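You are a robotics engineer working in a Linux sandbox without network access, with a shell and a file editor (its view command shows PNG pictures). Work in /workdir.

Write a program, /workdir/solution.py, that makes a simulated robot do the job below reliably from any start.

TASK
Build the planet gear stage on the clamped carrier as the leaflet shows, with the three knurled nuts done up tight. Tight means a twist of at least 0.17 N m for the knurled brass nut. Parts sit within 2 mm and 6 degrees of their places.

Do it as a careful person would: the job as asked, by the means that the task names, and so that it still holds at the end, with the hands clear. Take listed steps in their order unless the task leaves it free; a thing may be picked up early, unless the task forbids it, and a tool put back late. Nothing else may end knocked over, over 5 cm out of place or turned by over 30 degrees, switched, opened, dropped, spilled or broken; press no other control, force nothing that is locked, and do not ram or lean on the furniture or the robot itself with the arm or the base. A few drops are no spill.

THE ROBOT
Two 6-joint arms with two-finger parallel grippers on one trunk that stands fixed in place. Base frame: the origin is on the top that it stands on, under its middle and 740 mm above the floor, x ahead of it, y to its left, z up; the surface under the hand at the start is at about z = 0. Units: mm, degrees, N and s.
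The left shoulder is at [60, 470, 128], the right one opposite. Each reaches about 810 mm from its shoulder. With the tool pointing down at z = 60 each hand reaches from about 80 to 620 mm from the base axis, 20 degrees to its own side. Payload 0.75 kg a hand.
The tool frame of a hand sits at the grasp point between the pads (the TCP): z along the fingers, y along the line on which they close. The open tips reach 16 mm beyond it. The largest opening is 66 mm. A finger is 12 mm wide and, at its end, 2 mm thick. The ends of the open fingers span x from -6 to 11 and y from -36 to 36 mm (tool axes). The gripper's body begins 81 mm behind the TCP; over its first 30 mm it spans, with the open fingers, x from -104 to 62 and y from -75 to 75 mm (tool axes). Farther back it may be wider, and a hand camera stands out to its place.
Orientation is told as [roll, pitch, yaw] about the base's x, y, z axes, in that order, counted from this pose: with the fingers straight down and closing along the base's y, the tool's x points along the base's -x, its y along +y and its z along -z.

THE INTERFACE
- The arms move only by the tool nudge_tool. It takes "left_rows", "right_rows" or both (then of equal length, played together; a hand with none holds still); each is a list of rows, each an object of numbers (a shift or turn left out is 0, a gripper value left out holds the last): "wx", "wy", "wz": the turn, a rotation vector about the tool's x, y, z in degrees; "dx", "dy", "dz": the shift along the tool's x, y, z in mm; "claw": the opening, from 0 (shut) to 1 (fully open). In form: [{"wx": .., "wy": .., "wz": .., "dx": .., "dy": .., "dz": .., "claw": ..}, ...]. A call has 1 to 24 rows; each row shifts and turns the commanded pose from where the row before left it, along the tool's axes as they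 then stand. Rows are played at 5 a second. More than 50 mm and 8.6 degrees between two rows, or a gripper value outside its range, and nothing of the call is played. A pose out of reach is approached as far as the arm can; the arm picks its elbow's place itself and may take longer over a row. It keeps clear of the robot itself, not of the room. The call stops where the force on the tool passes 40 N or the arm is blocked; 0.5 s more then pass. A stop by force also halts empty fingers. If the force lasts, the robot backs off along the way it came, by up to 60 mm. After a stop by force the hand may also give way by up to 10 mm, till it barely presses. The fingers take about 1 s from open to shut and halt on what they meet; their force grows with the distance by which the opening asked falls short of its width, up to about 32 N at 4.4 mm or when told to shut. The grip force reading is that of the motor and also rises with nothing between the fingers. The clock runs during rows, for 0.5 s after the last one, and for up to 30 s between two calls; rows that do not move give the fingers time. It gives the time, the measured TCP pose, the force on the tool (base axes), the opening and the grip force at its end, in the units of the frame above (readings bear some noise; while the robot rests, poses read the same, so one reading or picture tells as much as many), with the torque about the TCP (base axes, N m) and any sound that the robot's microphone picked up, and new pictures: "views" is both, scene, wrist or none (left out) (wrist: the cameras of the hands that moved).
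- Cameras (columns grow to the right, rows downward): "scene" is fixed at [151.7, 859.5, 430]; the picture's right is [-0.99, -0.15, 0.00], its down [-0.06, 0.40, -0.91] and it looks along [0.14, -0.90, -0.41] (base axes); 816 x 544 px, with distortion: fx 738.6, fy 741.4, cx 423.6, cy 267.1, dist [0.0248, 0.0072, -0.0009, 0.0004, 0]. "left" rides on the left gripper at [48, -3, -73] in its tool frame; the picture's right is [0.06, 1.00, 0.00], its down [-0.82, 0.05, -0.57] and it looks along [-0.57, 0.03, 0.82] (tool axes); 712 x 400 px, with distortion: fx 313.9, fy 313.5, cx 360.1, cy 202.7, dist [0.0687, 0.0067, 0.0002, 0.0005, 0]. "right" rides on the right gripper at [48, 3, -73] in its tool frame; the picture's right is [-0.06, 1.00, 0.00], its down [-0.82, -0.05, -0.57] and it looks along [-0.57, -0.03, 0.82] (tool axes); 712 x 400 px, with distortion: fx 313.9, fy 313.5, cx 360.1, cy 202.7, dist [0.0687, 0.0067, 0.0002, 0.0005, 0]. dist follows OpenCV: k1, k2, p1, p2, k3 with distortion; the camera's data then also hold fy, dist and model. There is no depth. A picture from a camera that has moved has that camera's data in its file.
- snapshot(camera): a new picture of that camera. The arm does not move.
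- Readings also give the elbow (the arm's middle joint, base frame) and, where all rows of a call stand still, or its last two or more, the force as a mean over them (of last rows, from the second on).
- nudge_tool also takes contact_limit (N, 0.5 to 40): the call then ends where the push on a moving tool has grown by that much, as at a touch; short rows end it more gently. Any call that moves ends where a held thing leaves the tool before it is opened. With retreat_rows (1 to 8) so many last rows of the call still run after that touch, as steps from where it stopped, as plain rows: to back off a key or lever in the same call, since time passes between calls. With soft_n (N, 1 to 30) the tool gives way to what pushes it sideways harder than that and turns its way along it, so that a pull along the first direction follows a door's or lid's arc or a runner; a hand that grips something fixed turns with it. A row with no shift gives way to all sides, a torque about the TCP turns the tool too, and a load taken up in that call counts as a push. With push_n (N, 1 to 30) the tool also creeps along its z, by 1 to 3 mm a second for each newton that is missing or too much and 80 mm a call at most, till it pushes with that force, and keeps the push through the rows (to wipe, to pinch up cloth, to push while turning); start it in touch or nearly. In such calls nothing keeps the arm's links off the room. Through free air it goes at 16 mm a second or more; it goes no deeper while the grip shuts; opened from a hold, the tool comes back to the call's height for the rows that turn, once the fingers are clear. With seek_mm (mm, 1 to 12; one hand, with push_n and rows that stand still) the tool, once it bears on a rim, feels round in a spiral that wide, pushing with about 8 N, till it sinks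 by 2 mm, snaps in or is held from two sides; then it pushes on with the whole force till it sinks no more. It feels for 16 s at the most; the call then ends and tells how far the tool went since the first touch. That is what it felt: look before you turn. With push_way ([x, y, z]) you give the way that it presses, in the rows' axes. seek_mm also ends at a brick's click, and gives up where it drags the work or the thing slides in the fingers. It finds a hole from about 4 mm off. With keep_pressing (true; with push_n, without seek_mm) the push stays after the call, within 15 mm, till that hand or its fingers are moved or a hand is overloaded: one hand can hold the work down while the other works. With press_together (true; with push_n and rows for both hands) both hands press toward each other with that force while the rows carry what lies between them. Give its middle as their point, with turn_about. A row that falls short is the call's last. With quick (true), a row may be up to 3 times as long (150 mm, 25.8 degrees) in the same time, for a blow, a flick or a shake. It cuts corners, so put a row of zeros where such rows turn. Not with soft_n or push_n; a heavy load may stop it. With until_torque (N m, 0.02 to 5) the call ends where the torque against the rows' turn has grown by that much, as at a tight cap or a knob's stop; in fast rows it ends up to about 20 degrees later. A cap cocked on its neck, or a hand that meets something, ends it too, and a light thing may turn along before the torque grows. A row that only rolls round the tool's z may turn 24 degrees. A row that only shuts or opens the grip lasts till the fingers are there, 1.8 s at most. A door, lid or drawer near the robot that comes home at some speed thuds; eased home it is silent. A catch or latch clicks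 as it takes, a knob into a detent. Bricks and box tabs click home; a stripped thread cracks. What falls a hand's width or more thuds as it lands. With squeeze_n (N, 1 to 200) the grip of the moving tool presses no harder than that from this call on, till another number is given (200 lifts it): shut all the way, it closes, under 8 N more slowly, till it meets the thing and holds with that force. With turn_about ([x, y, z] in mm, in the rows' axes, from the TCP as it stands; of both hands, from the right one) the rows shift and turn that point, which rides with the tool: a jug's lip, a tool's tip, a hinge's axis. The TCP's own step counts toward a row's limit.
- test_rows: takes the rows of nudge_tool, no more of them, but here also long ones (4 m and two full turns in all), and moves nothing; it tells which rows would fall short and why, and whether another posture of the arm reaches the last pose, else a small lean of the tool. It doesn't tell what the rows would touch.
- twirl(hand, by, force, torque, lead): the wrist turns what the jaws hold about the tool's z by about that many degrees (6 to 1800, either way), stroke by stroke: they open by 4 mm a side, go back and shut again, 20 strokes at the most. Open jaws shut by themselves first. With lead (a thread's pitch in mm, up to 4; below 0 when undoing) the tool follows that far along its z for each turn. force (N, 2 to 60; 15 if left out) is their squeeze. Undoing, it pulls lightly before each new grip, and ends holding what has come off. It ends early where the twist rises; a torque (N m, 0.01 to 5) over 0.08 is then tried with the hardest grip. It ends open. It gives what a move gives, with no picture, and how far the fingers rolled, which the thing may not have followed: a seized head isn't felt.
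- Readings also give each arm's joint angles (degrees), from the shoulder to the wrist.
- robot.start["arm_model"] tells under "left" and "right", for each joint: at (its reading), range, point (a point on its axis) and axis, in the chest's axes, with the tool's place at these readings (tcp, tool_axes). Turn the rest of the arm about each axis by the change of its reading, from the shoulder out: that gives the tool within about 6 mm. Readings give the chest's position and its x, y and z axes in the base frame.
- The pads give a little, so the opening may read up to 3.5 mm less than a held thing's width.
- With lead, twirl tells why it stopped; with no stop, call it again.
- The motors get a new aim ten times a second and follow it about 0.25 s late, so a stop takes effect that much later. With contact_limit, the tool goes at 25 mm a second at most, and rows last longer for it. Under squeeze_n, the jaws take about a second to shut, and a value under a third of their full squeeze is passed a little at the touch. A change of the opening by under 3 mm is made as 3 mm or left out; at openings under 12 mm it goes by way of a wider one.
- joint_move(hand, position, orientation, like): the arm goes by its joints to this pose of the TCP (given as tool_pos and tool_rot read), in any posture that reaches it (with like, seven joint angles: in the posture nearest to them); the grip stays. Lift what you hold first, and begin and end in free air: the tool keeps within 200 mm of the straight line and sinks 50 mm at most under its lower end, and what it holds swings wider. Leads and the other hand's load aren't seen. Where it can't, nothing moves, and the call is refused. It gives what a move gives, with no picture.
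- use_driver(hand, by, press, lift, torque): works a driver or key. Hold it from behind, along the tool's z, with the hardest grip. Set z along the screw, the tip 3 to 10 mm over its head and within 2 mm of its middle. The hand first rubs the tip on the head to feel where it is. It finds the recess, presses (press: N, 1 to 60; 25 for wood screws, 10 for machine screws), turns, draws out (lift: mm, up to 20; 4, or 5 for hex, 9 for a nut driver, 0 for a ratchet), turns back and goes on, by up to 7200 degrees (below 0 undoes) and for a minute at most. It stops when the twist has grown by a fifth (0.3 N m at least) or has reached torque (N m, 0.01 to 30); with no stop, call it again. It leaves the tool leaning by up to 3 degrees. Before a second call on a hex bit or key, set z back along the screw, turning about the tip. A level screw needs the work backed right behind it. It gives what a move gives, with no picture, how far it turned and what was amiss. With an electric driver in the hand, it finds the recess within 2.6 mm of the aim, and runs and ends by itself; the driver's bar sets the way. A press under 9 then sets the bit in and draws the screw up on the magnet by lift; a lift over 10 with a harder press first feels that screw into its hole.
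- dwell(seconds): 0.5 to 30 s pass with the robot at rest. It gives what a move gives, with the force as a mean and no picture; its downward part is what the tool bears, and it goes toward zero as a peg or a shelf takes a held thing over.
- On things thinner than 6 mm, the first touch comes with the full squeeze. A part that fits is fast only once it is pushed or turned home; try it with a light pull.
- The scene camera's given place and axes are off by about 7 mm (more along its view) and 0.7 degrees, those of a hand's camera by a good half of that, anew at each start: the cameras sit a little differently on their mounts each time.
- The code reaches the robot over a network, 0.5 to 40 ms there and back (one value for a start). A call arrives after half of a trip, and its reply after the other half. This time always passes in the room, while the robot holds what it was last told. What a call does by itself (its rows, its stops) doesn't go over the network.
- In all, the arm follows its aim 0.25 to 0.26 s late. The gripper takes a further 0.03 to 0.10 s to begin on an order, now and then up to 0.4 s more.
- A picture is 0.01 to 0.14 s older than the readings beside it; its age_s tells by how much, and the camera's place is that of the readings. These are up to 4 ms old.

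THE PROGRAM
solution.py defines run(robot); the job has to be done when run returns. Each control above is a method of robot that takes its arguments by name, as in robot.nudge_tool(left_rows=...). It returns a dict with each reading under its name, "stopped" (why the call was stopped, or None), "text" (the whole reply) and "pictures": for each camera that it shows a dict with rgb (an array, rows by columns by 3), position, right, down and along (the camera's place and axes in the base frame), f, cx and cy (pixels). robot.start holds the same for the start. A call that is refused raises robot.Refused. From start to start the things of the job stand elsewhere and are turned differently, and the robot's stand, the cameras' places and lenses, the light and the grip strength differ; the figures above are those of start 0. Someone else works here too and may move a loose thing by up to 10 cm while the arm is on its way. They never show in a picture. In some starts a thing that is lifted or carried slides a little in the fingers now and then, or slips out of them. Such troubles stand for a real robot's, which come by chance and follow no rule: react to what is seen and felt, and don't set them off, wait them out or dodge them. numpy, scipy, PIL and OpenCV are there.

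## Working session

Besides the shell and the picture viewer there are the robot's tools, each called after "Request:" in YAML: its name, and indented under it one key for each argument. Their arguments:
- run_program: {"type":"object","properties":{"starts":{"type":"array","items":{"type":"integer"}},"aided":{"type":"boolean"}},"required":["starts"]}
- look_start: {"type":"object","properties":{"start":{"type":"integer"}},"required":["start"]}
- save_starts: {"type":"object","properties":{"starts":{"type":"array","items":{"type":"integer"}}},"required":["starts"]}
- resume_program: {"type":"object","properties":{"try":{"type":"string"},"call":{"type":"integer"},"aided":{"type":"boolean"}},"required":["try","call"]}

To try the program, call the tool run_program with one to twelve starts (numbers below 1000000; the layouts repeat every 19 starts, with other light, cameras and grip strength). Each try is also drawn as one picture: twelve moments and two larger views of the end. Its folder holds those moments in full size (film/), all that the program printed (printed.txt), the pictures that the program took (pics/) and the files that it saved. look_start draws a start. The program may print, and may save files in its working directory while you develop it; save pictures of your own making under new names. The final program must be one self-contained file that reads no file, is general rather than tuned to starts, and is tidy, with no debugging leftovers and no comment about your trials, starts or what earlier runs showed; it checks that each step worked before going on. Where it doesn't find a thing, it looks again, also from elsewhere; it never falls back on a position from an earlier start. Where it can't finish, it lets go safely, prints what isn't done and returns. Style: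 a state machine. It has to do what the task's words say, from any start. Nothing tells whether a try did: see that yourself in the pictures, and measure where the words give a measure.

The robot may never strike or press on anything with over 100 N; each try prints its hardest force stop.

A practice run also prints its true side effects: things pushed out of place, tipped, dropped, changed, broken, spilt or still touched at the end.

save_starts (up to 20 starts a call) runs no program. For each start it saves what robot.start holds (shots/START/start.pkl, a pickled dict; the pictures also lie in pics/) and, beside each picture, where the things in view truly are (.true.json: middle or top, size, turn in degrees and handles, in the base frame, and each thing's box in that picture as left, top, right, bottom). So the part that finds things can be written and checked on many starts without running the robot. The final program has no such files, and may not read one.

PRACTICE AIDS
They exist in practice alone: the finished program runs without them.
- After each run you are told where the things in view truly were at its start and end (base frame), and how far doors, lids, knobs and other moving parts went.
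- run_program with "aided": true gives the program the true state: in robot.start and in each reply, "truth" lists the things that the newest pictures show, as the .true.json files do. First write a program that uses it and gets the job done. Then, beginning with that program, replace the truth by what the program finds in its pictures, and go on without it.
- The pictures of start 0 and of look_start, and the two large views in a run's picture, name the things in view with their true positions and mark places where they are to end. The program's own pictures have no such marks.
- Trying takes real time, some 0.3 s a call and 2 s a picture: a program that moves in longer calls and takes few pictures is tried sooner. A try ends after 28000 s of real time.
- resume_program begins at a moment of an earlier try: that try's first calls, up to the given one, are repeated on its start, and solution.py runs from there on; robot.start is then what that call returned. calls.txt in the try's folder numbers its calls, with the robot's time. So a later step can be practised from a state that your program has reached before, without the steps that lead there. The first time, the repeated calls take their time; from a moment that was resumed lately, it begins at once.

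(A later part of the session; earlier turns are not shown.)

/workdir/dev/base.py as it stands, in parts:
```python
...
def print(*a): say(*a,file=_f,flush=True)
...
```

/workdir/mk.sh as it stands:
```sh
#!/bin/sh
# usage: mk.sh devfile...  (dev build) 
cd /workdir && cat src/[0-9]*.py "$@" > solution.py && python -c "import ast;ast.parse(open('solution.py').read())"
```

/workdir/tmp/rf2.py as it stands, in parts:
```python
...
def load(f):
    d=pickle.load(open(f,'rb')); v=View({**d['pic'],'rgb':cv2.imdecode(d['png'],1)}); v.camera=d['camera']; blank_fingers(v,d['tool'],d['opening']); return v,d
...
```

```bash
cd /workdir; sed -n 330,760p src/80_job.py
```

```text
        self.use(move.arm)
        self.travel(self.grasp_pose @ HOVER @ pose(None, [30 * part.lying, 0, 0]), opening=FULL_OPENING, look=True)
        view = self.arm.view()
        if not self.confirms(view):
            return self.missing('it was not where it had been seen')
        self.calibration.watch(part.place, 5)
        self.see_part(view)
        over = apply(part.frame, part.kind.hoops)[..., 2].max() - apply(self.grasp_pose, [3, 0, TIP])[2] + 10
        self.arm.go(shifted(self.grasp_pose, over * UP), pace=25, opening=part.opening(move.hold), look=True)
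        return State.GRASP if self.see_part(self.arm.view()) else self.missing('it was not where it had been seen')

    def confirms(self, view):
        """Whether the view shows the part that is to be taken, rather than nothing or something else."""
        part = self.move.part
        if part.tilt or part.level:
            return self.settles(view, 8)
        seen = [other for other in self.table.take_in(view) if overlap(other, part)]
        fits = settle(view, part, 8) > 0.35 or any(map(part.resembles, seen))
        return fits and all(part.resembles(other) or other.score < max(part.score + 0.15, 0.45) for other in seen)

    def missing(self, trouble):
        """The part is not where, or not as, it was seen."""
        part = self.move.part
        self.table.parts = [other for other in self.table.parts if not (part.resembles(other) or other.tilt or other.level)]
        self.table.lose(part.kind)
        self.planner.shunned.append((self.move.arm, self.grasp_pose))
        self.survey.suspect(0.3, part.place)
        return self.setback(State.SEARCH, trouble)

    def grasp(self):
        arm, part, hold = self.arm, self.move.part, self.move.hold
        arm.probe(self.grasp_pose, look=True)
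        self.see_part(arm.view())
        self.home_in(lambda: self.grasp_pose, 2.0, 2.5, 1.5)
        arm.grip(0, squeeze_n=200)
        if not min(part.kind.width, part.span(hold)) - 4 < arm.opening < part.span(hold) + 3:
            self.let_go(part.opening(hold))
            return self.missing('the fingers did not close on it')
        arm.laden = True
        self.table.forget(part)
        self.held = inverse(arm.tool) @ self.standing(part)
        self.held[1, 3] -= apply(self.held @ hold, [3, 0, TIP - 3])[1]
        arm.rise(max(self.too_low(arm.tool), 30), look=True)
        self.see_held(arm.view())
        return State.SET_DOWN if self.move.rest else State.CARRY

    def set_down(self):
        arm, rest = self.arm, self.move.rest

        def target():
            return self.standing(rest) @ inverse(self.held)

        self.travel(shifted(target(), 25 * UP), look=True)
        self.see_held(arm.view())
        for attempt in range(4):
            arm.dip(shifted(target(), -UP * (1 + attempt)), rise=10 * (attempt > 0))
            if arm.tool[2, 3] < target()[2, 3] + 1.5:
                break
        place = (arm.tool @ self.held @ pose(None, UP * rest.kind.height / 2))[:2, 3]
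        self.let_go(arm.opening + 18)
        arm.rise(40, pace=15)
        if not self.move.part.tilt:
            self.table.parts.append(replace(rest, place=place, score=1.0))
            return self.setback(State.CHOOSE, 'it could not be set down so that a hand can fit it')
        self.table.lose(rest.kind)
        self.table.add_lead(Part(rest.kind, 0, place, score=1.0, sure=True))
        self.survey.suspect(0.3, place)
        return self.setback(State.INSPECT, 'it could not be stood up')

    def carry(self):
        if self.swung > self.SWUNG:
            return self.start_over('it turned in the fingers')
        self.travel(self.aim(CLEAR), look=True)
        self.see_work()
        self.arm.go(self.arm.within_reach(self.aim(self.slot.clear)), pace=15, look=True)
        self.see_work()
        return State.INSERT

    @property
    def swung(self):
        """By how many degrees the part has tipped in the fingers since they took it."""
        return tilt_of(self.move.hold @ self.held)

    @property
    def entered(self):
        deep = self.height < self.slot.entry - (2.0 if self.slot.kind is NUT else 2.5)
        return deep and self.offset < 3.5 and tilt_of(self.arm.tool @ self.held) < 5

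    def line_up(self):
        """Brings the held part just over its hole; tells whether it hangs true there."""
        for _ in range(3):
            if self.swung > self.SWUNG:
                break
            self.arm.probe(self.aim(self.slot.entry + 7), look=True)
            self.see_work()
            if self.height > self.slot.entry + 1 and self.offset < 2 and tilt_of(self.arm.tool @ self.held) < 2:
                return True
        return False

    def insert(self):
        """Dips the part at its hole; where it lands on the rim, small rounds shake it in, or it is lifted for another dip."""
        arm, kind = self.arm, self.slot.kind
        for attempt in range(8):
            lined_up = attempt % 2 == 0 and self.line_up()
            if self.swung > self.SWUNG:
                return self.start_over('it turned in the fingers')
            arm.dip(self.aim(self.slot.entry - 5), rise=15 * (not lined_up), look=True)
            arm.learn_lag(self.aim(self.height))
            lag = arm.lag
            for turn in range(3 * (kind not in (PIN, BEARING))):
                if self.entered or self.offset > (2.6 if kind is RING else 1.6):
                    break
                self.wiggle(self.height - 6 - turn, 1.5 + turn / 2, turn > 0)
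                arm.learn_lag(self.aim(self.height), 1)
            # A part that is pushed on a rim may give way in the fingers, so that the hand sinks without it.
            if self.see_held(arm.view()) and self.entered:
                return State.START_NUT if kind is NUT else State.LOWER
            arm.lag = lag
        return self.start_over('it did not go in')

    def wiggle(self, height, circle, twists):
        """Pushes the held part down in a small round; a gear or the plate may also be turned to and fro."""
        twist = {PLANET: 8, RING: 5, SUN: 14, PLATE: 3}.get(self.slot.kind, 0) * twists
        self.arm.dip(self.aim(height), circle=circle, twist=twist, about=self.slot_pose(height)[:3, 3])

    def start_over(self, trouble):
        """Takes the held part back to the table, to be taken in another way."""
        self.planner.shunned.append((self.arm, self.arm.tool))
        self.arm.rise(max(self.too_low(self.arm.tool), 10), pace=12)
        return self.setback(State.SET_DOWN if self.plan_rest() else State.END, trouble)

    def plan_rest(self):
        """Finds a place on the table for the held part."""
        for hold in (inverse(self.held), self.move.hold):
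            way = Move(0.0, self.arm, replace(self.move.part, place=self.arm.tool[:2, 3]), hold)
            self.move = replace(self.move, rest=self.planner.shift([way], {arm: 0.0 for arm in self.arms}).rest)
            if self.move.rest:
                self.held = inverse(hold)
                break
        return self.move.rest is not None

    def lower(self):
        arm, slot, stuck = self.arm, self.slot, 0
        while self.height > slot.loose + 1.2 and stuck < 5:
            before = self.height
            self.wiggle(max(before - 7 - stuck, slot.loose - 1 - 2 * stuck), (1.2 + 0.4 * stuck) * (stuck > 0), stuck > 1)
            arm.learn_lag(self.aim(self.height), 0.5)
            stuck = stuck + 1 if before - self.height < 1 else 0
        for _ in range(4 * (slot.kind is RING)):
            if self.offset > 1.2:       # a tooth may stand on a planet's, tip to tip
                self.wiggle(slot.loose, 0, True)
                arm.learn_lag(self.aim(self.height), 0.5)
        arm.dip(self.aim(self.height), look=True)
        askew = not self.see_held(arm.view()) or tilt_of(arm.tool @ self.held) > (5 if slot.kind.broad else 10)
        if askew or self.height > slot.loose + (7 if slot.kind is BEARING else 5):
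            arm.rise(max(self.too_low(arm.tool), 10), pace=8)
            return self.setback(State.CARRY, 'it jammed on its way down')
        self.let_go(slot.kind.width + 6)
        return State.CHECK

    def start_nut(self):
        arm = self.arm
        arm.dip(self.aim(self.height - 3))
        turn = min(60, roll_allowed(lean_of(arm.tool)), arm.chain.room_to_roll(arm.angles, 1))
        arm.roll(turn, 12)
        if self.height > self.slot.entry - 2 or self.offset > 3.5:
            return self.setback(State.CARRY, 'it did not take the thread')
        self.seen, self.turned, self.stalls = self.slot_pose(self.height), turn, []
        self.let_go(NUT.width + 10)
        return State.REACH_NUT

    def reach_nut(self):
        move = self.planner.strokes(self.slot, self.arm)
        if not np.isfinite(move.cost):
            self.trouble = 'no hand can turn it'
            return State.END
        self.move = replace(move, part=self.move.part)
        self.use(move.arm)
        self.travel(shifted(self.stroke_start(), 22 * UP), opening=NUT.width + 10, look=True)
        return State.TURN_NUT

    def stroke_start(self):
        return self.slot_pose(self.seen_height) @ self.move.hold

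    def turn_nut(self):
        arm, view = self.arm, self.arm.view()
        self.see_carrier(view)
        fit = self.see_placed(view, self.seen_height, 1.5)
        if fit.score < 0.3:
            return self.setback(State.CHECK, 'it was not seen on its stud')
        self.seen = fit.pose
        if not self.home_in(self.stroke_start, 1.8, 1.5, 2.0):
            return self.setback(State.REACH_NUT, 'the hand did not get round it')
        start = arm.chain.room_to_roll(arm.angles, 1)
        arm.grip(0, squeeze_n=200)
        if arm.opening > NUT.width - 4:
            self.judge(self.stroke())
        kept_hold = arm.opening > NUT.width - 4
        arm.grip(NUT.width + 10)
        if self.tight:
            return State.CHECK
        if not kept_hold:
            return self.setback(State.REACH_NUT, 'the fingers came off it')
        if self.turned > 2 * RUN_DOWN or len(self.stalls) > 2 * self.STALLS:
            self.turned, self.stalls = 1.4 * RUN_DOWN, self.stalls[:self.STALLS]
            self.planner.shunned.append((arm, arm.tool))
            return self.setback(State.REACH_NUT, 'it did not come tight')
        arm.roll(arm.chain.room_to_roll(arm.angles, 1) - start, look=True)
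        return State.TURN_NUT

    def stroke(self):
        """Turns the nut in the fingers, near its seat in steps; gives the twist after each of these.

        Fingers that slip on the knurl roll off it, so the stroke ends soon after the nut resists.
        """
        arm, twists = self.arm, [0.0]
        free = max((self.seen_height - self.slot.seat - 0.3) * 360 / PITCH, RUN_DOWN - 100 - self.turned)
        free = 0 if self.stalls else np.clip(free, 0, self.move.span)
        if free:
            arm.roll(free)
        place, left = arm.tool[:2, 3], self.move.span - free
        self.turned += free - 3
        while left > 4 and norm(arm.tool[:2, 3] - place) < 2:
            step = min(4.5 if self.stalls or max(twists[-3:]) > 0.13 else 12, left)
            arm.roll(step, step / 2.5, still=2)
            twists.append(arm.twist)
            left, self.turned = left - step, self.turned + step
            if max(twists) > self.SNUG:
                left = min(left, 30)
            else:
                place = arm.tool[:2, 3]
        return np.array(twists[-8:])

    def judge(self, twists):
        """Takes note of a stroke in which the fingers rode over the knurl: the nut then holds all that they can give."""
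        if twists.max() < 0.13 or self.turned < RUN_DOWN:
            self.stalls = []
        elif twists.max() > self.SNUG and (np.maximum.accumulate(twists) - twists).max() > 0.05:
            self.stalls.append(twists.max())

    @property
    def tight(self):
        """Weak fingers need more strokes at the seat than strong ones."""
        return sum(np.minimum(np.divide(self.stalls, self.STRONG), 1)) >= self.STALLS and max(self.stalls) > self.TIGHT

    def check(self):
        """Looks at the part in its slot, if need be from several sides."""
        arm, slot = self.arm, self.slot
        arm.rise(max(CLEAR - apply(arm.tool, [3, 0, TIP])[2], 10), pace=15, look=True)
        for side in (-1, 1, None):
            view = arm.view()
            self.see_carrier(view)
            seated, raised = (self.see_placed(view, slot.seat + by, 3) for by in (0, 7))
            fit = raised if raised.score > seated.score + 0.1 else seated
            miss = step_between(self.slot_pose(slot.seat), fit.pose)
            if fit.score > 0.4 and norm(miss[:2]) < 3:
                break
            if side is None:
                return self.setback(State.LOST, 'it was not seen in its place')
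            self.look_from(side)
        self.seen = fit.pose
        if slot.kind is NUT and not self.tight:
            return State.REACH_NUT
        presses = 3 if miss[2] > (1.2 if slot.kind is BEARING else 3) else int(slot.kind is BEARING)
        if slot.kind is not NUT and self.presses < presses:
            return State.PRESS
        if miss[2] > 4.5:
            self.trouble = 'it stands too high'
            return State.END
        self.table.fit(slot, self.move.turn)
        self.todo, self.planner.shunned = self.todo[1:], []
        self.setbacks, self.presses, self.turned, self.stalls, self.trouble = 0, 0, 0.0, [], None
        self.ring_shifted = slot.kind in (RING, SUN, BEARING)
        return State.CHOOSE

    def centre(self):
        """Looks from above where the ring lies in the play that its teeth leave it."""
        view = self.look_at(Part(RING, 0, self.carrier[:2, 3], level=DISC), [-UP], self.arms_in_turn)
        if view and self.see_carrier(view):
            home, cover = self.carrier @ upright(0, 0, DISC), [(self.table.built, self.carrier)]
            starts = [home] + [home @ upright(*polar(1.7, angle), 0) for angle in range(0, 360, 60)]
            fit = max((view.fit(RING_TOP, start, [2, 2, 0.5, 0.2, 0.2, 1], cover, (3, 2, 2, 1.5), home) for start in starts),
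                      key=SCORE)
            self.astray = (fit.pose - home)[:2, 3] if fit.score > 0.3 else self.astray
        amiss = norm(self.astray) > (1.1 if len(self.pushes) < 2 else 1.5)
        if amiss and len(self.pushes) < 3:
            return State.PUSH
        self.pushes = []
        if amiss and self.slot.kind is PLATE and self.sun_turns < 3:
            return State.TURN_SUN
        self.ring_shifted = False
        return State.CHOOSE

    def push(self):
        """Opens the hand beside the ring, so that the back of a finger pushes it to the middle."""
        side, give = self.pushes[-1] if self.pushes else (np.zeros(2), 1.0)
        give = min(give + 0.7 * self.astray @ side, 3.0)
        self.pushes.append((unit(self.astray), give))
        move = self.planner.push(self.astray, self.arm)
        if np.isfinite(move.cost):
            if self.reaches(move.arm, move.hold, 14) and self.see_carrier(self.arm.view()):
                self.arm.grip(opening_to_ring(inverse(self.carrier) @ self.arm.tool, give))
                self.arm.grip(14)
            self.arm.rise(50, pace=15)
        return State.CENTRE

    def turn_sun(self):
        """Turns the gears a little, since teeth that stand tip to tip hold the ring off the middle."""
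        arm, hold = self.move.arm, slot_of(SUN).frame(np.eye(4), slot_of(SUN).seat, self.move.turn) @ self.move.hold
        self.sun_turns += 1
        if self.reaches(arm, hold, SUN.width + 12):
            tools = np.array([spun(arm.tool, turn, self.carrier[:3, 3]) for turn in (-30, 30)])
            arm.grip(0)
            arm.go(arm.within_reach(tools[arm.margins(tools).min(-1).argmax()]), pace=10)
            arm.grip(SUN.width + 12)
        arm.rise(50, pace=15)
        return State.CENTRE

    def reaches(self, arm, hold, opening):
        """Brings an empty hand down to a pose in the carrier's frame; tells whether it got there."""
        self.use(arm)
        self.travel(shifted(self.carrier @ hold, 25 * UP), opening=opening, look=True)
        self.see_carrier(arm.view())
        return self.home_in(lambda: self.carrier @ hold, 1.5, 2, 2)

    def look_from(self, side):
        """Looks at the slot from the left or the right of where the hand is."""
        place = self.slot_pose(0)[:3, 3]
        tools = np.array([spun(self.arm.tool, side * turn, place) for turn in range(70, -1, -10)])
        self.travel(tools[np.argmax(self.arm.margins(tools).min(-1) > 1.5)], opening=FULL_OPENING, look=True)

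    def press(self):
        """Pushes the part home with the fingertips."""
        arm, kind = self.arm, self.slot.kind
        top = self.slot_pose(self.seen_height + kind.hold) @ self.move.hold
        self.presses += 1
        arm.go(arm.within_reach(shifted(top, 22 * UP)), pace=15, opening=kind.straddle)
        self.home_in(lambda: shifted(top, 7 * UP), 1.5, 3, 4)
        for depth in (3, 8 + 5 * self.presses):
            arm.dip(shifted(top, -depth * UP))
        arm.dip(shifted(top, 2 * UP), opening=kind.width + 6)
        return State.CHECK

    def lost(self):
        """A part that left the fingers over its slot may have fallen into it."""
        arm, kind = self.arm, self.slot.kind
        place = (self.slot_pose(0) if self.held is None else arm.tool @ self.held)[:2, 3]
        if self.held is not None:
            arm.grip(0)
            if arm.opening > Arm.EMPTY:
                arm.laden = True
                return State.SET_DOWN if self.move.rest else State.CARRY
            over_slot = not self.move.rest and self.offset < 10
            self.let_go(kind.width + 6)
            if over_slot:
                return State.CHECK
        self.table.lose(kind)
        if kind.broad:
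            self.table.add_lead(Part(kind, 0, place, score=1.0))
        self.survey.suspect(0.3, place)
        return State.SEARCH

    def back_off(self):
        arm = self.arm
        self.planner.shunned.append((arm, self.grasp_pose if self.resume is State.APPROACH else arm.tool))
        if self.held is None and arm.opening < self.slot.kind.width + 4:
            arm.grip(self.slot.kind.width + 6)
        if self.too_low(arm.tool) > -15:
            arm.rise(self.too_low(arm.tool) + 20, pace=12)
        arm.anchor()
        if self.held is not None:
            return State.CARRY if self.setbacks % 2 and not self.move.rest or not self.plan_rest() else State.SET_DOWN
        if self.resume in (State.LOWER, State.START_NUT, State.REACH_NUT, State.TURN_NUT, State.CHECK, State.PRESS):
            return State.CHECK
        if self.resume is State.GRASP:
            return self.missing(self.trouble)
        return self.resume if self.resume in (State.LOCATE, State.CALIBRATE, State.SEARCH) else State.CHOOSE

    def end(self):
        """Lets go of what is held, takes the hands clear, and says how far the job got."""
        for action in (self.put_away, lambda: self.use(None)):
            try:
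                action()
            except (Blocked, Slipped):
                self.held = None
        if self.todo:
            names = ', '.join(slot.kind.name for slot in self.todo)
            print(f'Not done: {names}. Stopped at the {self.slot.kind.name}, as {self.trouble}.')
        if norm(self.astray) > 2:
            print(f'Not done: the ring lies {norm(self.astray):.1f} mm off its place.')
        elif not self.todo:
            print('The stage is built and the three nuts are tight.')

    def put_away(self):
        trouble = self.trouble
        if self.held is not None and self.plan_rest():
            self.set_down()
        self.trouble = trouble


def run(robot):
    Job(robot).run()
```

```bash
cd /workdir; sed -n 180,240p runs/040_start216/calls.txt | tr '\n' ';'; echo; python - <<'E'
import json,glob
fs=sorted(glob.glob('runs/040_start216/pics/*_[lr]*.json'),key=lambda f:int(f.split('/')[-1].split('_')[0]))
for f in fs:
    n=int(f.split('/')[-1].split('_')[0])
    if 270<n<380:
        d=json.load(open(f)); print(f[-14:],d['position'],d['along'],d['right'])
E
ls runs/040_start216/film; cat dev/hooks.py
```

```text
180 502.5 s nudge_tool;181 505.2 s nudge_tool;182 507.7 s nudge_tool;183 510.1 s nudge_tool;184 511.2 s nudge_tool;185 513.4 s nudge_tool;186 518.3 s nudge_tool;187 520.2 s nudge_tool;188 521.7 s nudge_tool;189 523.4 s nudge_tool;190 525.0 s nudge_tool;191 525.8 s joint_move;192 527.0 s nudge_tool;193 528.8 s nudge_tool;194 530.2 s nudge_tool;195 532.0 s nudge_tool;196 533.5 s nudge_tool;197 534.3 s joint_move;198 535.8 s nudge_tool;199 536.5 s nudge_tool;200 537.5 s nudge_tool;201 538.7 s nudge_tool;202 539.5 s joint_move;203 543.5 s nudge_tool;204 547.7 s nudge_tool;205 554.8 s nudge_tool;206 561.3 s nudge_tool;207 563.5 s nudge_tool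;208 566.2 s nudge_tool;209 568.8 s nudge_tool;210 569.9 s nudge_tool;211 572.1 s nudge_tool;212 575.8 s nudge_tool;213 579.4 s nudge_tool;214 581.3 s nudge_tool;215 583.1 s nudge_tool;216 584.4 s nudge_tool;217 586.4 s nudge_tool;218 587.2 s joint_move;219 588.6 s nudge_tool;220 590.5 s nudge_tool;221 592.3 s nudge_tool;222 593.7 s nudge_tool;223 595.0 s nudge_tool;224 596.1 s nudge_tool;225 597.6 s nudge_tool;226 599.4 s nudge_tool;227 600.2 s joint_move;228 601.9 s nudge_tool;229 603.6 s nudge_tool;230 605.1 s nudge_tool;231 607.1 s nudge_tool;232 608.3 s nudge_tool;233 609.0 s joint_move;234 612.6 s nudge_tool;235 616.0 s nudge_tool;236 618.0 s nudge_tool;237 620.8 s nudge_tool;238 622.4 s nudge_tool;239 624.0 s nudge_tool;240 626.2 s nudge_tool;
271_right.json [377.1, 24.8, 191.4] [-0.562, 0.04, -0.8262] [-0.0862, -0.9962, 0.0104]
272_right.json [377.3, 25.7, 160.3] [-0.5634, 0.0373, -0.8253] [-0.0842, -0.9964, 0.0124]
273_right.json [377.1, 23.3, 158.5] [-0.5614, 0.0416, -0.8265] [-0.0829, -0.9965, 0.0062]
279_right.json [266.7, -282.0, 124.9] [0.5834, -0.0549, -0.8104] [0.0739, 0.9972, -0.0144]
284_right.json [241.9, -355.7, 208.4] [0.6051, -0.2517, -0.7553] [0.4045, 0.9143, 0.0194]
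285_right.json [248.7, -361.7, 115.7] [0.5948, -0.2533, -0.7629] [0.4007, 0.9162, 0.0082]
287_right.json [249.4, -357.5, 96.0] [0.595, -0.2559, -0.7619] [0.3978, 0.9175, 0.0026]
289_right.json [248.3, -358.6, 193.0] [0.5933, -0.2608, -0.7615] [0.3899, 0.9208, -0.0116]
290_right.json [283.8, 31.6, 187.2] [0.6479, -0.0524, -0.76] [0.067, 0.9977, -0.0117]
291_right.json [282.2, 31.8, 158.5] [0.6401, -0.0448, -0.767] [0.0547, 0.9984, -0.0128]
292_right.json [283.5, 31.5, 141.6] [0.6438, -0.0341, -0.7645] [0.0546, 0.9985, 0.0015]
293_right.json [282.4, 31.4, 142.9] [0.6479, -0.0345, -0.7609] [0.0532, 0.9986, 0.0001]
294_right.json [281.1, 32.0, 148.0] [0.6556, -0.0219, -0.7548] [0.0485, 0.9988, 0.0131]
295_right.json [280.4, 32.3, 136.0] [0.6555, -0.0201, -0.755] [0.0488, 0.9987, 0.0159]
298_right.json [281.7, 31.2, 124.8] [0.6538, -0.014, -0.7565] [0.049, 0.9985, 0.0238]
300_right.json [283.1, 28.8, 195.8] [0.6575, -0.0071, -0.7535] [0.0506, 0.9981, 0.0348]
303_right.json [345.1, 81.8, 238.5] [-0.1937, -0.1419, -0.9708] [0.6568, -0.7537, -0.0209]
305_right.json [276.8, -198.1, 229.6] [0.7989, -0.0276, -0.6009] [0.0605, 0.9976, 0.0346]
306_right.json [307.9, -197.1, 146.9] [0.7969, -0.0247, -0.6036] [0.057, 0.9978, 0.0345]
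307_right.json [309.1, -194.7, 124.0] [0.7973, -0.0272, -0.6029] [0.0581, 0.9978, 0.0318]
311_right.json [307.8, -195.1, 220.4] [0.7999, -0.0341, -0.5991] [0.0563, 0.9982, 0.0184]
312_right.json [297.6, 22.9, 220.2] [0.4414, 0.6459, -0.6229] [-0.8282, 0.5605, -0.0057]
313_right.json [297.4, 21.7, 190.4] [0.438, 0.6455, -0.6256] [-0.8315, 0.5554, -0.009]
314_right.json [297.9, 21.7, 157.5] [0.4293, 0.6495, -0.6276] [-0.8348, 0.5506, -0.0013]
316_right.json [298.7, 23.5, 150.1] [0.436, 0.6654, -0.606] [-0.8354, 0.5496, 0.0023]
317_right.json [296.6, 19.5, 149.1] [0.4485, 0.6844, -0.5749] [-0.8334, 0.5526, 0.0077]
319_right.json [296.1, 19.0, 148.3] [0.4509, 0.6897, -0.5667] [-0.8337, 0.5521, 0.0087]
320_right.json [294.0, 13.1, 151.5] [0.4572, 0.7057, -0.5412] [-0.8345, 0.5508, 0.0133]
321_right.json [294.6, 14.3, 151.2] [0.4601, 0.7136, -0.5284] [-0.8359, 0.5486, 0.013]
322_right.json [295.2, 16.8, 141.8] [0.463, 0.7246, -0.5104] [-0.8367, 0.5474, 0.0182]
323_right.json [293.0, 13.2, 140.3] [0.4751, 0.7341, -0.4852] [-0.8332, 0.5527, 0.0202]
326_right.json [294.6, 13.0, 135.6] [0.4732, 0.7293, -0.4942] [-0.835, 0.5501, 0.0122]
330_right.json [292.0, 12.1, 123.8] [0.4701, 0.7438, -0.4753] [-0.8383, 0.5446, 0.0232]
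332_right.json [293.1, 11.5, 168.0] [0.4762, 0.7461, -0.4654] [-0.836, 0.5482, 0.0234]
335_right.json [345.7, 83.4, 237.9] [-0.187, -0.1367, -0.9728] [0.6579, -0.7528, -0.0206]
/339_left.json [411.8, 104.5, 148.2] [-0.0642, -0.5465, -0.835] [0.9909, -0.1345, 0.0118]
/341_left.json [412.4, 104.0, 123.8] [-0.0688, -0.5437, -0.8364] [0.9902, -0.1397, 0.0094]
/346_left.json [347.8, 81.8, 233.9] [-0.1433, -0.1839, -0.9724] [0.7375, -0.6751, 0.0189]
349_right.json [241.3, -270.9, 192.8] [0.3577, 0.6966, -0.622] [-0.8891, 0.4576, 0.0012]
350_right.json [253.9, -240.2, 104.8] [0.3642, 0.7014, -0.6127] [-0.8881, 0.4596, -0.0017]
351_right.json [254.2, -238.9, 87.7] [0.351, 0.7029, -0.6187] [-0.8937, 0.4486, 0.0027]
354_right.json [254.6, -240.0, 188.4] [0.3644, 0.7015, -0.6125] [-0.8889, 0.4579, -0.0044]
355_right.json [297.7, 22.1, 186.0] [0.4446, 0.6552, -0.6107] [-0.83, 0.5576, -0.006]
356_right.json [297.3, 22.1, 163.7] [0.4423, 0.6508, -0.6172] [-0.8295, 0.5585, -0.0055]
357_right.json [296.7, 22.2, 155.5] [0.4456, 0.6519, -0.6135] [-0.826, 0.5636, -0.0009]
358_right.json [296.8, 22.2, 147.1] [0.4452, 0.6533, -0.6124] [-0.8264, 0.563, -0.0003]
361_right.json [296.5, 22.8, 134.1] [0.4456, 0.654, -0.6113] [-0.8266, 0.5629, -0.0003]
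363_right.json [297.2, 22.9, 178.7] [0.4525, 0.6565, -0.6036] [-0.8232, 0.5678, 0.0004]
364_right.json [363.9, -349.1, 192.9] [0.6703, 0.3313, -0.664] [-0.4443, 0.8959, -0.0015]
366_right.json [385.1, -337.1, 99.5] [0.6611, 0.3291, -0.6743] [-0.4436, 0.8962, 0.0024]
367_right.json [387.8, -334.1, 83.7] [0.6612, 0.3317, -0.6729] [-0.448, 0.894, 0.0005]
371_right.json [387.7, -333.8, 182.4] [0.6658, 0.328, -0.6702] [-0.4446, 0.8958, -0.0033]
372_right.json [298.4, 25.4, 179.9] [0.423, 0.6175, -0.6631] [-0.8262, 0.5634, -0.0023]
373_right.json [297.7, 25.6, 164.6] [0.4175, 0.6103, -0.6732] [-0.8264, 0.5631, -0.002]
374_right.json [299.7, 26.5, 155.4] [0.4088, 0.5971, -0.6902] [-0.8259, 0.5638, -0.0013]
375_right.json [298.8, 25.8, 155.3] [0.4105, 0.5959, -0.6902] [-0.8227, 0.5685, 0.0015]
376_right.json [299.7, 25.9, 160.2] [0.4109, 0.5993, -0.6869] [-0.8222, 0.5691, 0.0047]
377_right.json [300.4, 26.0, 153.7] [0.4124, 0.6014, -0.6843] [-0.8234, 0.5675, 0.0027]
00_0s.png
01_66s.png
02_114s.png
03_189s.png
04_300s.png
05_412s.png
06_631s.png
07_824s.png
08_1018s.png
09_1255s.png
10_1465s.png
11_1765s.png
import functools,traceback
def wrap_method(cls,name,after):
    f=getattr(cls,name)
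    @functools.wraps(f)
    def g(s,*a,**k):
        o=f(s,*a,**k); after(s,o,*a,**k); return o
    setattr(cls,name,g)
def tru(job,near):
    t=truth(job.slot.kind.name,near,25) if job.todo else None
    return '' if t is None else 'TRUE %s %s t%s y%s'%(np.array(t[0][:2]),t[1],t[2],t[3])
JOB=[None]
def _sight(a,fit,view,shape,frame,on_carrier,scatter,least,cover=()):
    trace('  see','car' if on_carrier else 'part','%.2f n%d'%(fit.score,fit.count),step_between(frame,fit.pose)[[0,1,2,5]],'' if on_carrier else tru(JOB[0],fit.pose[:3,3]))
    if not on_carrier or fit.score<.4: shot('car' if on_carrier else 'part',view,[(shape,fit.pose,cover)])
wrap_method(Arm,'sight',_sight)
def _dip(a,o,target,rise=0,circle=0,twist=0,**k):
    j=JOB[0]; x=''
    if j.held is not None and not j.move.rest: x='h %.1f off %.1f tilt %.1f'%(j.height-j.slot.entry,j.offset,tilt_of(a.tool@j.held))
    trace('  dip','r'*bool(rise)+'c'*bool(circle)+'t'*bool(twist),step_between(target,a.tool)[:3],x,'F',a.force)
wrap_method(Arm,'dip',_dip)
wrap_method(Arm,'grip',lambda a,o,opening,**k: trace('  grip %.0f -> %.1f'%(opening,a.opening)))
wrap_method(Arm,'roll',lambda a,o,angle,*r,**k: trace('  roll %.0f'%angle,'twist %.2f'%a.twist,'open %.1f'%a.opening,'z %.1f'%a.tool[2,3],'F',a.force) if abs(angle)>12 else None)
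wrap_method(Job,'judge',lambda j,o,tw: trace('  judge',(tw*100).round().astype(int),len(j.stalls),'moved',(j.arm.tool[:3,3]-j.stroke_start()[:3,3])) if len(tw)>1 else None)
def _nudge(a,whole,rows,*r,**k):
    if not whole: o=Rec.now.log[-1][2]; trace('  STOP',str(o['stopped'])[:110],[x[:150] for x in o if 'reach' in x])
    if rows==[{}]*3: trace('    twist %.2f'%a.twist,'open %.1f'%a.opening)
wrap_method(Arm,'nudge',_nudge)
_find=View.find; FITS=[]
def _f2(s,*a,**k): o=_find(s,*a,**k); FITS.append((a[0],o)); del FITS[:-9]; return o
View.find=_f2
_held=Job.see_held
def _h2(j,view):
    before=j.held; FITS.clear(); ok=_held(j,view); trace('  held %.2f/%.2f n%d'%(FITS[0][1].score,max([f[1].score for f in FITS[1:]]+[0]),FITS[-1][1].count),step_between(before,j.held),'h %.1f sw %.0f'%(j.height-j.slot.entry,j.swung)); shot('held',view,[(j.move.part.shape,j.arm.tool@j.held@pose(None,UP*j.slot.kind.height/2))]); return ok
Job.see_held=_h2
def _placed(j,fit,view,height,leeway):
    trace('  placed %.2f n%d'%(fit.score,fit.count),step_between(j.slot_pose(j.slot.seat),fit.pose),tru(j,fit.pose[:3,3])); shot('placed',view,[(j.slot.kind.shape,fit.pose,[(j.table.built,j.carrier)])])
wrap_method(Job,'see_placed',_placed)
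def _take(t,found,view):
    if t.stray:
        trace('  leads',[(round(float(p.score),2),p.place.round().tolist(),float(p.level)) for p in t.leads])
    a=JOB[0].arm; os.makedirs('vw',exist_ok=True); pickle.dump(dict(camera=view.camera,tool=a.tool,opening=a.opening,truth=Rec.now.last.get('truth'),png=cv2.imencode('.png',view.rgb.astype(np.uint8))[1],pic={k:x for k,x in a.picture.items() if k!='rgb'},carrier=t.calibration.carrier),open('vw/%04d.pkl'%Rec.now.n,'wb')) if t.stray else None
wrap_method(Table,'take_in',_take)
wrap_method(Job,'setback',lambda j,o,state,trouble: trace('SETBACK',j.setbacks,trouble,'at',j.arm.tool[:3,3]))
def _fetch(p,m,slot,parts,active):
    if m.arm: trace('PLAN',slot.kind.name,m.arm.hand,'cost %.1f'%m.cost,'at',m.part.place,'tilt',m.part.tilt,'score %.2f'%m.part.score,'lean %.0f'%lean_of(m.part.frame@m.hold),'span %.0f'%m.part.span(m.hold),'-> %s tilt %.0f lean %.0f'%(m.rest.place,m.rest.tilt,lean_of(m.rest.frame@m.hold)) if m.rest else '')
    else: trace('NOPLAN',slot.kind.name,[(q.place,q.tilt,q.score) for q in parts])
wrap_method(Planner,'fetch',_fetch)
wrap_method(Planner,'strokes',lambda p,m,*a: trace('STROKES',m.arm and m.arm.hand,m.cost,m.span,m.arm and lean_of(m.hold)))
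_step=Job.step
def _s2(j):
    if j.state in (State.CHOOSE,State.INSPECT,State.CARRY,State.REACH_NUT,State.LOST,State.SET_DOWN,State.CHECK): dump(j,'ck_%d.pkl'%Rec.now.n); Rec.now.save()
    trace('STATE',j.state.name,16-len(j.todo)); _step(j)
Job.step=_s2
def run(robot):
    r=Rec(robot)
    try:
        if 'arm_model' not in robot.start or robot.start['t']>0:
            name,n=open('/workdir/dev/resume.txt').read().split(); job=undump(f'/workdir/runs/{name}/ck_{n}.pkl'); r.n=int(n)
            for a in job.arms: a.read(robot.start)
        else: job=Job(r)
        JOB[0]=job; globals().get('prepare',lambda job:None)(job); job.run(); trace('END',len(job.todo),job.trouble)
    except Exception:
        trace(traceback.format_exc()); print('CRASH')
    finally:
        r.save(); print(round(time.time()-r.t0),round(r.t))
def _toppled():
    k=JOB[0].slot.kind.name; return [(x['centre'],x['tilt'],x['yaw']) for x in Rec.now.last.get('truth',[]) if NAMES.get(x['name'])==k and (x['tilt']>3 or k not in 'pin bush planet nut')]
wrap_method(Table,'take_in',lambda t,found,view: trace('  truly',_toppled()) if t.stray else None)
def _keep(view):
    a=JOB[0].arm; os.makedirs('vw',exist_ok=True); pickle.dump(dict(camera=view.camera,tool=a.tool,opening=a.opening,truth=Rec.now.last.get('truth'),png=cv2.imencode('.png',view.rgb.astype(np.uint8))[1],pic={k:x for k,x in a.picture.items() if k!='rgb'},carrier=JOB[0].carrier,held=JOB[0].held,part=(lambda p:p and (p.kind.name,p.tilt,p.place,p.heading,p.level))(getattr(JOB[0].move,'part',None))),open('vw/%04d.pkl'%Rec.now.n,'wb'))
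wrap_method(Job,'look_at',lambda j,view,*a:view and _keep(view))
_ex=examine
def examine(views,part):
    p=_ex(views,part); shot('exa',views[0],[(p.shape,p.middle)]); os.rename('ov/%04d_exa.jpg'%Rec.now.n,'ov/%04d_top.jpg'%Rec.now.n); shot('side',views[1],[(p.shape,p.middle)]); trace('  EXAMINED',p.kind.name,p.tilt,'heading %.0f'%wrap(p.heading),p.middle[:3,3],'level %.1f score %.2f'%(p.level,p.score),'truly',_toppled()); return p
_exb=examine_broad
def examine_broad(views,part):
    p=_exb(views,part); shot('exa',views[0],[(p.shape,p.middle)]); os.rename('ov/%04d_exa.jpg'%Rec.now.n,'ov/%04d_top.jpg'%Rec.now.n); shot('side',views[1],[(p.shape,p.middle)]); trace('  EXAMINED',p.kind.name,'cant',np.array(p.cant),'heading %.0f'%wrap(p.heading),p.middle[:3,3],'level %.1f score %.2f'%(p.level,p.score),'truly',_toppled()); return p
def _sp(j,o,view):
    p=j.move.part
    if p.tilt or p.perched: _keep(view); trace('  lying',o,'%.2f'%p.score,p.middle[:3,3],'%.0f'%wrap(p.heading),_toppled()); shot('lying',view,[(p.shape,p.middle)])
wrap_method(Job,'see_part',_sp)
wrap_method(Job,'see_held',lambda j,o,view:(_keep(view),trace('    held tilt %.0f'%tilt_of(j.arm.tool@j.held),apply(j.arm.tool@j.held,UP*j.slot.kind.height/2),'truly',[x for x in _toppled() if x[0][2]>30])) if j.move.part.tilt else None)
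wrap_method(Job,'set_down',lambda j,o:trace('  SET',j.move.rest.tilt,j.move.rest.place))

def _ring(j,o):
    T=Rec.now.last.get('truth') or []; r=[t['centre'][:2] for t in T if t['name']=='toothed ring gear']; p=[t['centre'][:2] for t in T if t['name'] in('planet pin','sun gear shaft','carrier top plate','sun shaft bearing') and t['centre'][2]>28]
    trace('  RING',j.astray,np.subtract(r[0],np.mean(p,0)) if r and p else '',[t['yaw'] for t in T if t['name'] in('toothed ring gear','planet gear')],o.name)
_otr=opening_to_ring
def opening_to_ring(tool,give):
    o=_otr(tool,give); trace('  PUSHING to',o,'give',give,'radius %.1f z %.1f lean %.0f'%(norm(tool[:2,3]),tool[2,3],lean_of(tool)),'from',unit((JOB[0].carrier[:3,:3]@tool[:3,3])[:2])); return o
wrap_method(Job,'centre',_ring)
```

```bash
cd /workdir; python - <<'E'
import json,glob
fs=sorted(glob.glob('runs/040_start216/pics/*_[lr]*.json'),key=lambda f:int(f.split('/')[-1].split('_')[0]))
for f in fs:
    n=int(f.split('/')[-1].split('_')[0])
    if 195<n<272:
        d=json.load(open(f)); print(f[-14:],d['position'],d['along'],d['right'])
E
cat > solution.py <<'E'
def run(robot):
    print(robot.start['text'])
E
```

```text
/197_left.json [277.6, 88.5, 121.6] [0.5881, 0.1363, -0.7972] [-0.1967, 0.9802, 0.0224]
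/199_left.json [278.2, 87.7, 185.3] [0.5958, 0.135, -0.7918] [-0.2, 0.9796, 0.0165]
/202_left.json [517.2, 213.7, 208.7] [-0.4488, 0.0069, -0.8936] [0.0362, -0.999, -0.0258]
/203_left.json [533.7, 214.2, 118.7] [-0.4507, 0.0112, -0.8926] [0.0287, -0.9993, -0.027]
/204_left.json [533.4, 213.2, 98.9] [-0.4504, 0.0124, -0.8928] [0.0215, -0.9995, -0.0248]
/206_left.json [533.9, 212.2, 196.3] [-0.4512, 0.0127, -0.8924] [0.0252, -0.9993, -0.027]
/207_left.json [292.5, 65.3, 195.1] [0.4245, -0.1884, -0.8856] [0.4719, 0.8808, 0.0388]
/208_left.json [292.4, 64.9, 167.4] [0.4204, -0.1797, -0.8894] [0.47, 0.8816, 0.044]
/209_left.json [291.5, 65.5, 143.7] [0.4207, -0.1806, -0.889] [0.4736, 0.8796, 0.0455]
/210_left.json [291.7, 65.6, 135.0] [0.4223, -0.1805, -0.8883] [0.4725, 0.8802, 0.0458]
/214_left.json [291.3, 66.1, 122.8] [0.427, -0.1815, -0.8858] [0.475, 0.8786, 0.049]
/216_left.json [291.2, 64.7, 192.5] [0.435, -0.1898, -0.8803] [0.4697, 0.8819, 0.0419]
218_right.json [156.3, -184.3, 213.9] [0.2542, 0.534, -0.8064] [-0.9118, 0.4104, -0.0157]
219_right.json [156.7, -183.5, 124.0] [0.2475, 0.5397, -0.8047] [-0.9152, 0.4029, -0.0112]
220_right.json [154.9, -182.3, 103.4] [0.2471, 0.5402, -0.8045] [-0.9177, 0.3969, -0.0153]
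225_right.json [153.4, -182.6, 199.0] [0.2555, 0.5201, -0.815] [-0.9134, 0.4062, -0.027]
226_right.json [274.8, 91.7, 193.1] [0.2608, -0.5311, -0.8061] [0.9092, 0.4159, 0.0203]
227_right.json [272.9, 93.7, 161.1] [0.2573, -0.537, -0.8033] [0.909, 0.4167, 0.0125]
228_right.json [272.4, 92.3, 154.2] [0.2523, -0.5444, -0.8] [0.9113, 0.4116, 0.0072]
232_right.json [272.7, 94.2, 193.4] [0.2571, -0.5352, -0.8046] [0.9128, 0.4079, 0.0203]
233_right.json [271.8, 93.9, 160.7] [0.2577, -0.5353, -0.8044] [0.9106, 0.413, 0.017]
234_right.json [271.2, 92.5, 157.6] [0.2557, -0.5371, -0.8038] [0.9113, 0.4116, 0.0148]
245_right.json [321.1, 11.9, 202.3] [-0.22, 0.1089, -0.9694] [-0.3246, -0.9453, -0.0326]
246_right.json [214.1, -92.4, 162.4] [0.6158, 0.5575, -0.5567] [-0.6591, 0.7517, 0.0238]
247_right.json [206.4, -40.7, 219.1] [0.7251, 0.3631, -0.5851] [-0.1491, 0.9123, 0.3814]
248_right.json [227.8, 4.5, 143.0] [0.7106, 0.349, -0.611] [-0.1442, 0.9222, 0.3588]
249_right.json [225.9, 5.8, 117.9] [0.7159, 0.3494, -0.6046] [-0.1448, 0.9213, 0.3611]
253_right.json [225.8, 5.3, 211.0] [0.719, 0.3342, -0.6094] [-0.1322, 0.9266, 0.3522]
255_right.json [378.3, 26.6, 195.2] [-0.5569, 0.0504, -0.829] [-0.0905, -0.9959, 0.0002]
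256_right.json [377.5, 26.1, 151.3] [-0.5733, 0.0121, -0.8192] [-0.0844, -0.9954, 0.0443]
261_right.json [377.0, 25.5, 193.3] [-0.5604, 0.0388, -0.8273] [-0.0832, -0.9965, 0.0096]
262_right.json [378.7, 24.9, 150.1] [-0.571, 0.0243, -0.8206] [-0.0865, -0.9958, 0.0306]
271_right.json [377.1, 24.8, 191.4] [-0.562, 0.04, -0.8262] [-0.0862, -0.9962, 0.0104]
```

Request:
resume_program:
  try: "040_start216"
  call: 190

```text
start 216: the program ran to its end; ended at 525 s after 0 calls; force stops 1, the hardest at 40 N; side effects: pg ring is still touched; picture: runs/041_start216/film.png
truly, at the start (base frame, mm): planet pin middle [522.0, -23.0, 20.0], turned -151.0 degrees; flanged bronze bush middle [250.0, 322.0, 10.0], turned 126.0 degrees; planet gear middle [156.0, 162.0, 8.0], turned 44.0 degrees; planet pin middle [351.0, 335.0, 20.0], turned 167.0 degrees; planet gear middle [498.0, 214.0, 8.0], turned -169.0 degrees; planet pin middle [615.0, 358.0, 20.0], turned -91.0 degrees; flanged bronze bush middle [553.0, 313.0, 10.0], turned -8.0 degrees; planet gear middle [233.0, 173.0, 8.0], turned 47.0 degrees; toothed ring gear middle [130.0, -127.0, 9.0], turned 39.0 degrees; sun gear shaft middle [375.0, -201.0, 27.0], turned -12.0 degrees; carrier top plate middle [284.0, -184.0, 9.0], turned 156.0 degrees; sun shaft bearing middle [440.0, -308.0, 4.0], turned 55.0 degrees; knurled brass nut middle [421.0, -368.0, 11.0], turned -62.0 degrees; knurled brass nut middle [448.0, -20.0, 11.0], turned -51.0 degrees; knurled brass nut middle [171.0, -276.0, 11.0], turned -23.0 degrees; leaflet middle [649.0, 48.0, 133.0], turned -90.0 degrees
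truly, at the end (base frame, mm): planet pin middle [321.0, 52.0, 32.0], turned -11.0 degrees; flanged bronze bush middle [362.0, 75.0, 34.0], turned 37.0 degrees; planet gear middle [321.0, 98.0, 34.0], turned 75.0 degrees; planet pin middle [362.0, 75.0, 32.0], turned 77.0 degrees; planet gear middle [321.0, 52.0, 34.0], turned -19.0 degrees; planet pin middle [322.0, 98.0, 32.0], turned -138.0 degrees; flanged bronze bush middle [321.0, 52.0, 34.0], turned -137.0 degrees; planet gear middle [362.0, 75.0, 34.0], turned 18.0 degrees; toothed ring gear middle [328.0, 62.0, 135.0], turned -91.0 degrees; sun gear shaft middle [375.0, -201.0, 27.0], turned -12.0 degrees; carrier top plate middle [284.0, -184.0, 9.0], turned 156.0 degrees; sun shaft bearing middle [440.0, -308.0, 4.0], turned 55.0 degrees; knurled brass nut middle [421.0, -368.0, 11.0], turned -62.0 degrees; knurled brass nut middle [448.0, -20.0, 11.0], turned -51.0 degrees; knurled brass nut middle [171.0, -276.0, 11.0], turned -23.0 degrees; leaflet middle [649.0, 48.0, 133.0], turned -90.0 degrees
t: 525.0
left_tool_pos: [244.4, 475.9, 246.6]
left_tool_rot: [2.1, 12.1, -0.4]
left_wrist_force: [0.5, 0.8, 0.1]
left_wrist_torque: [0.01, 0.08, -0.01]
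left_opening: 66.0
left_grasp_force: 0.1
left_joint angles: [0.4, -25.0, 0.0, 111.9, -2.1, 105.3, -0.6]
left_elbow: [-13.3, 471.1, 425.0]
right_tool_pos: [289.0, 38.5, 158.0]
right_tool_rot: [0.9, -1.3, -62.6]
right_wrist_force: [6.3, 14.7, -4.5]
right_wrist_torque: [0.18, 0.11, 0.01]
right_opening: 12.1
right_grasp_force: 32.7
right_joint angles: [66.3, 51.5, 0.0, 21.2, -1.6, 107.5, 128.4]
right_elbow: [168.8, -221.1, 268.1]
right joints allow a turn about the tool's z of: [40.0, -300.0]
chest position: [0.0, 0.1, 128.2]
chest axes: [[1.0, 0.0, 0.0], [0.0, 1.0, 0.0], [0.0, 0.0, 1.0]]
stops so far: 1, the hardest at 40 N
```

```bash
cd /workdir; ./mk.sh; python - <<'E'
import cv2,numpy as np
ns=[225,228,234,245,246,249,253,256,262,273,279,298]
ims=[]
for n in ns:
    im=cv2.imread(f'runs/040_start216/pics/{n}_right.png'); im=cv2.resize(im,None,fx=.7,fy=.7,interpolation=cv2.INTER_AREA)
    im=(255*(im/255)**.75).astype(np.uint8); cv2.putText(im,str(n),(5,20),0,.7,(0,255,255),2); ims.append(im)
cv2.imwrite('tmp/m216.png',np.vstack([np.hstack(ims[i:i+3]) for i in range(0,12,3)]))
E
```

```text
(no output)
```

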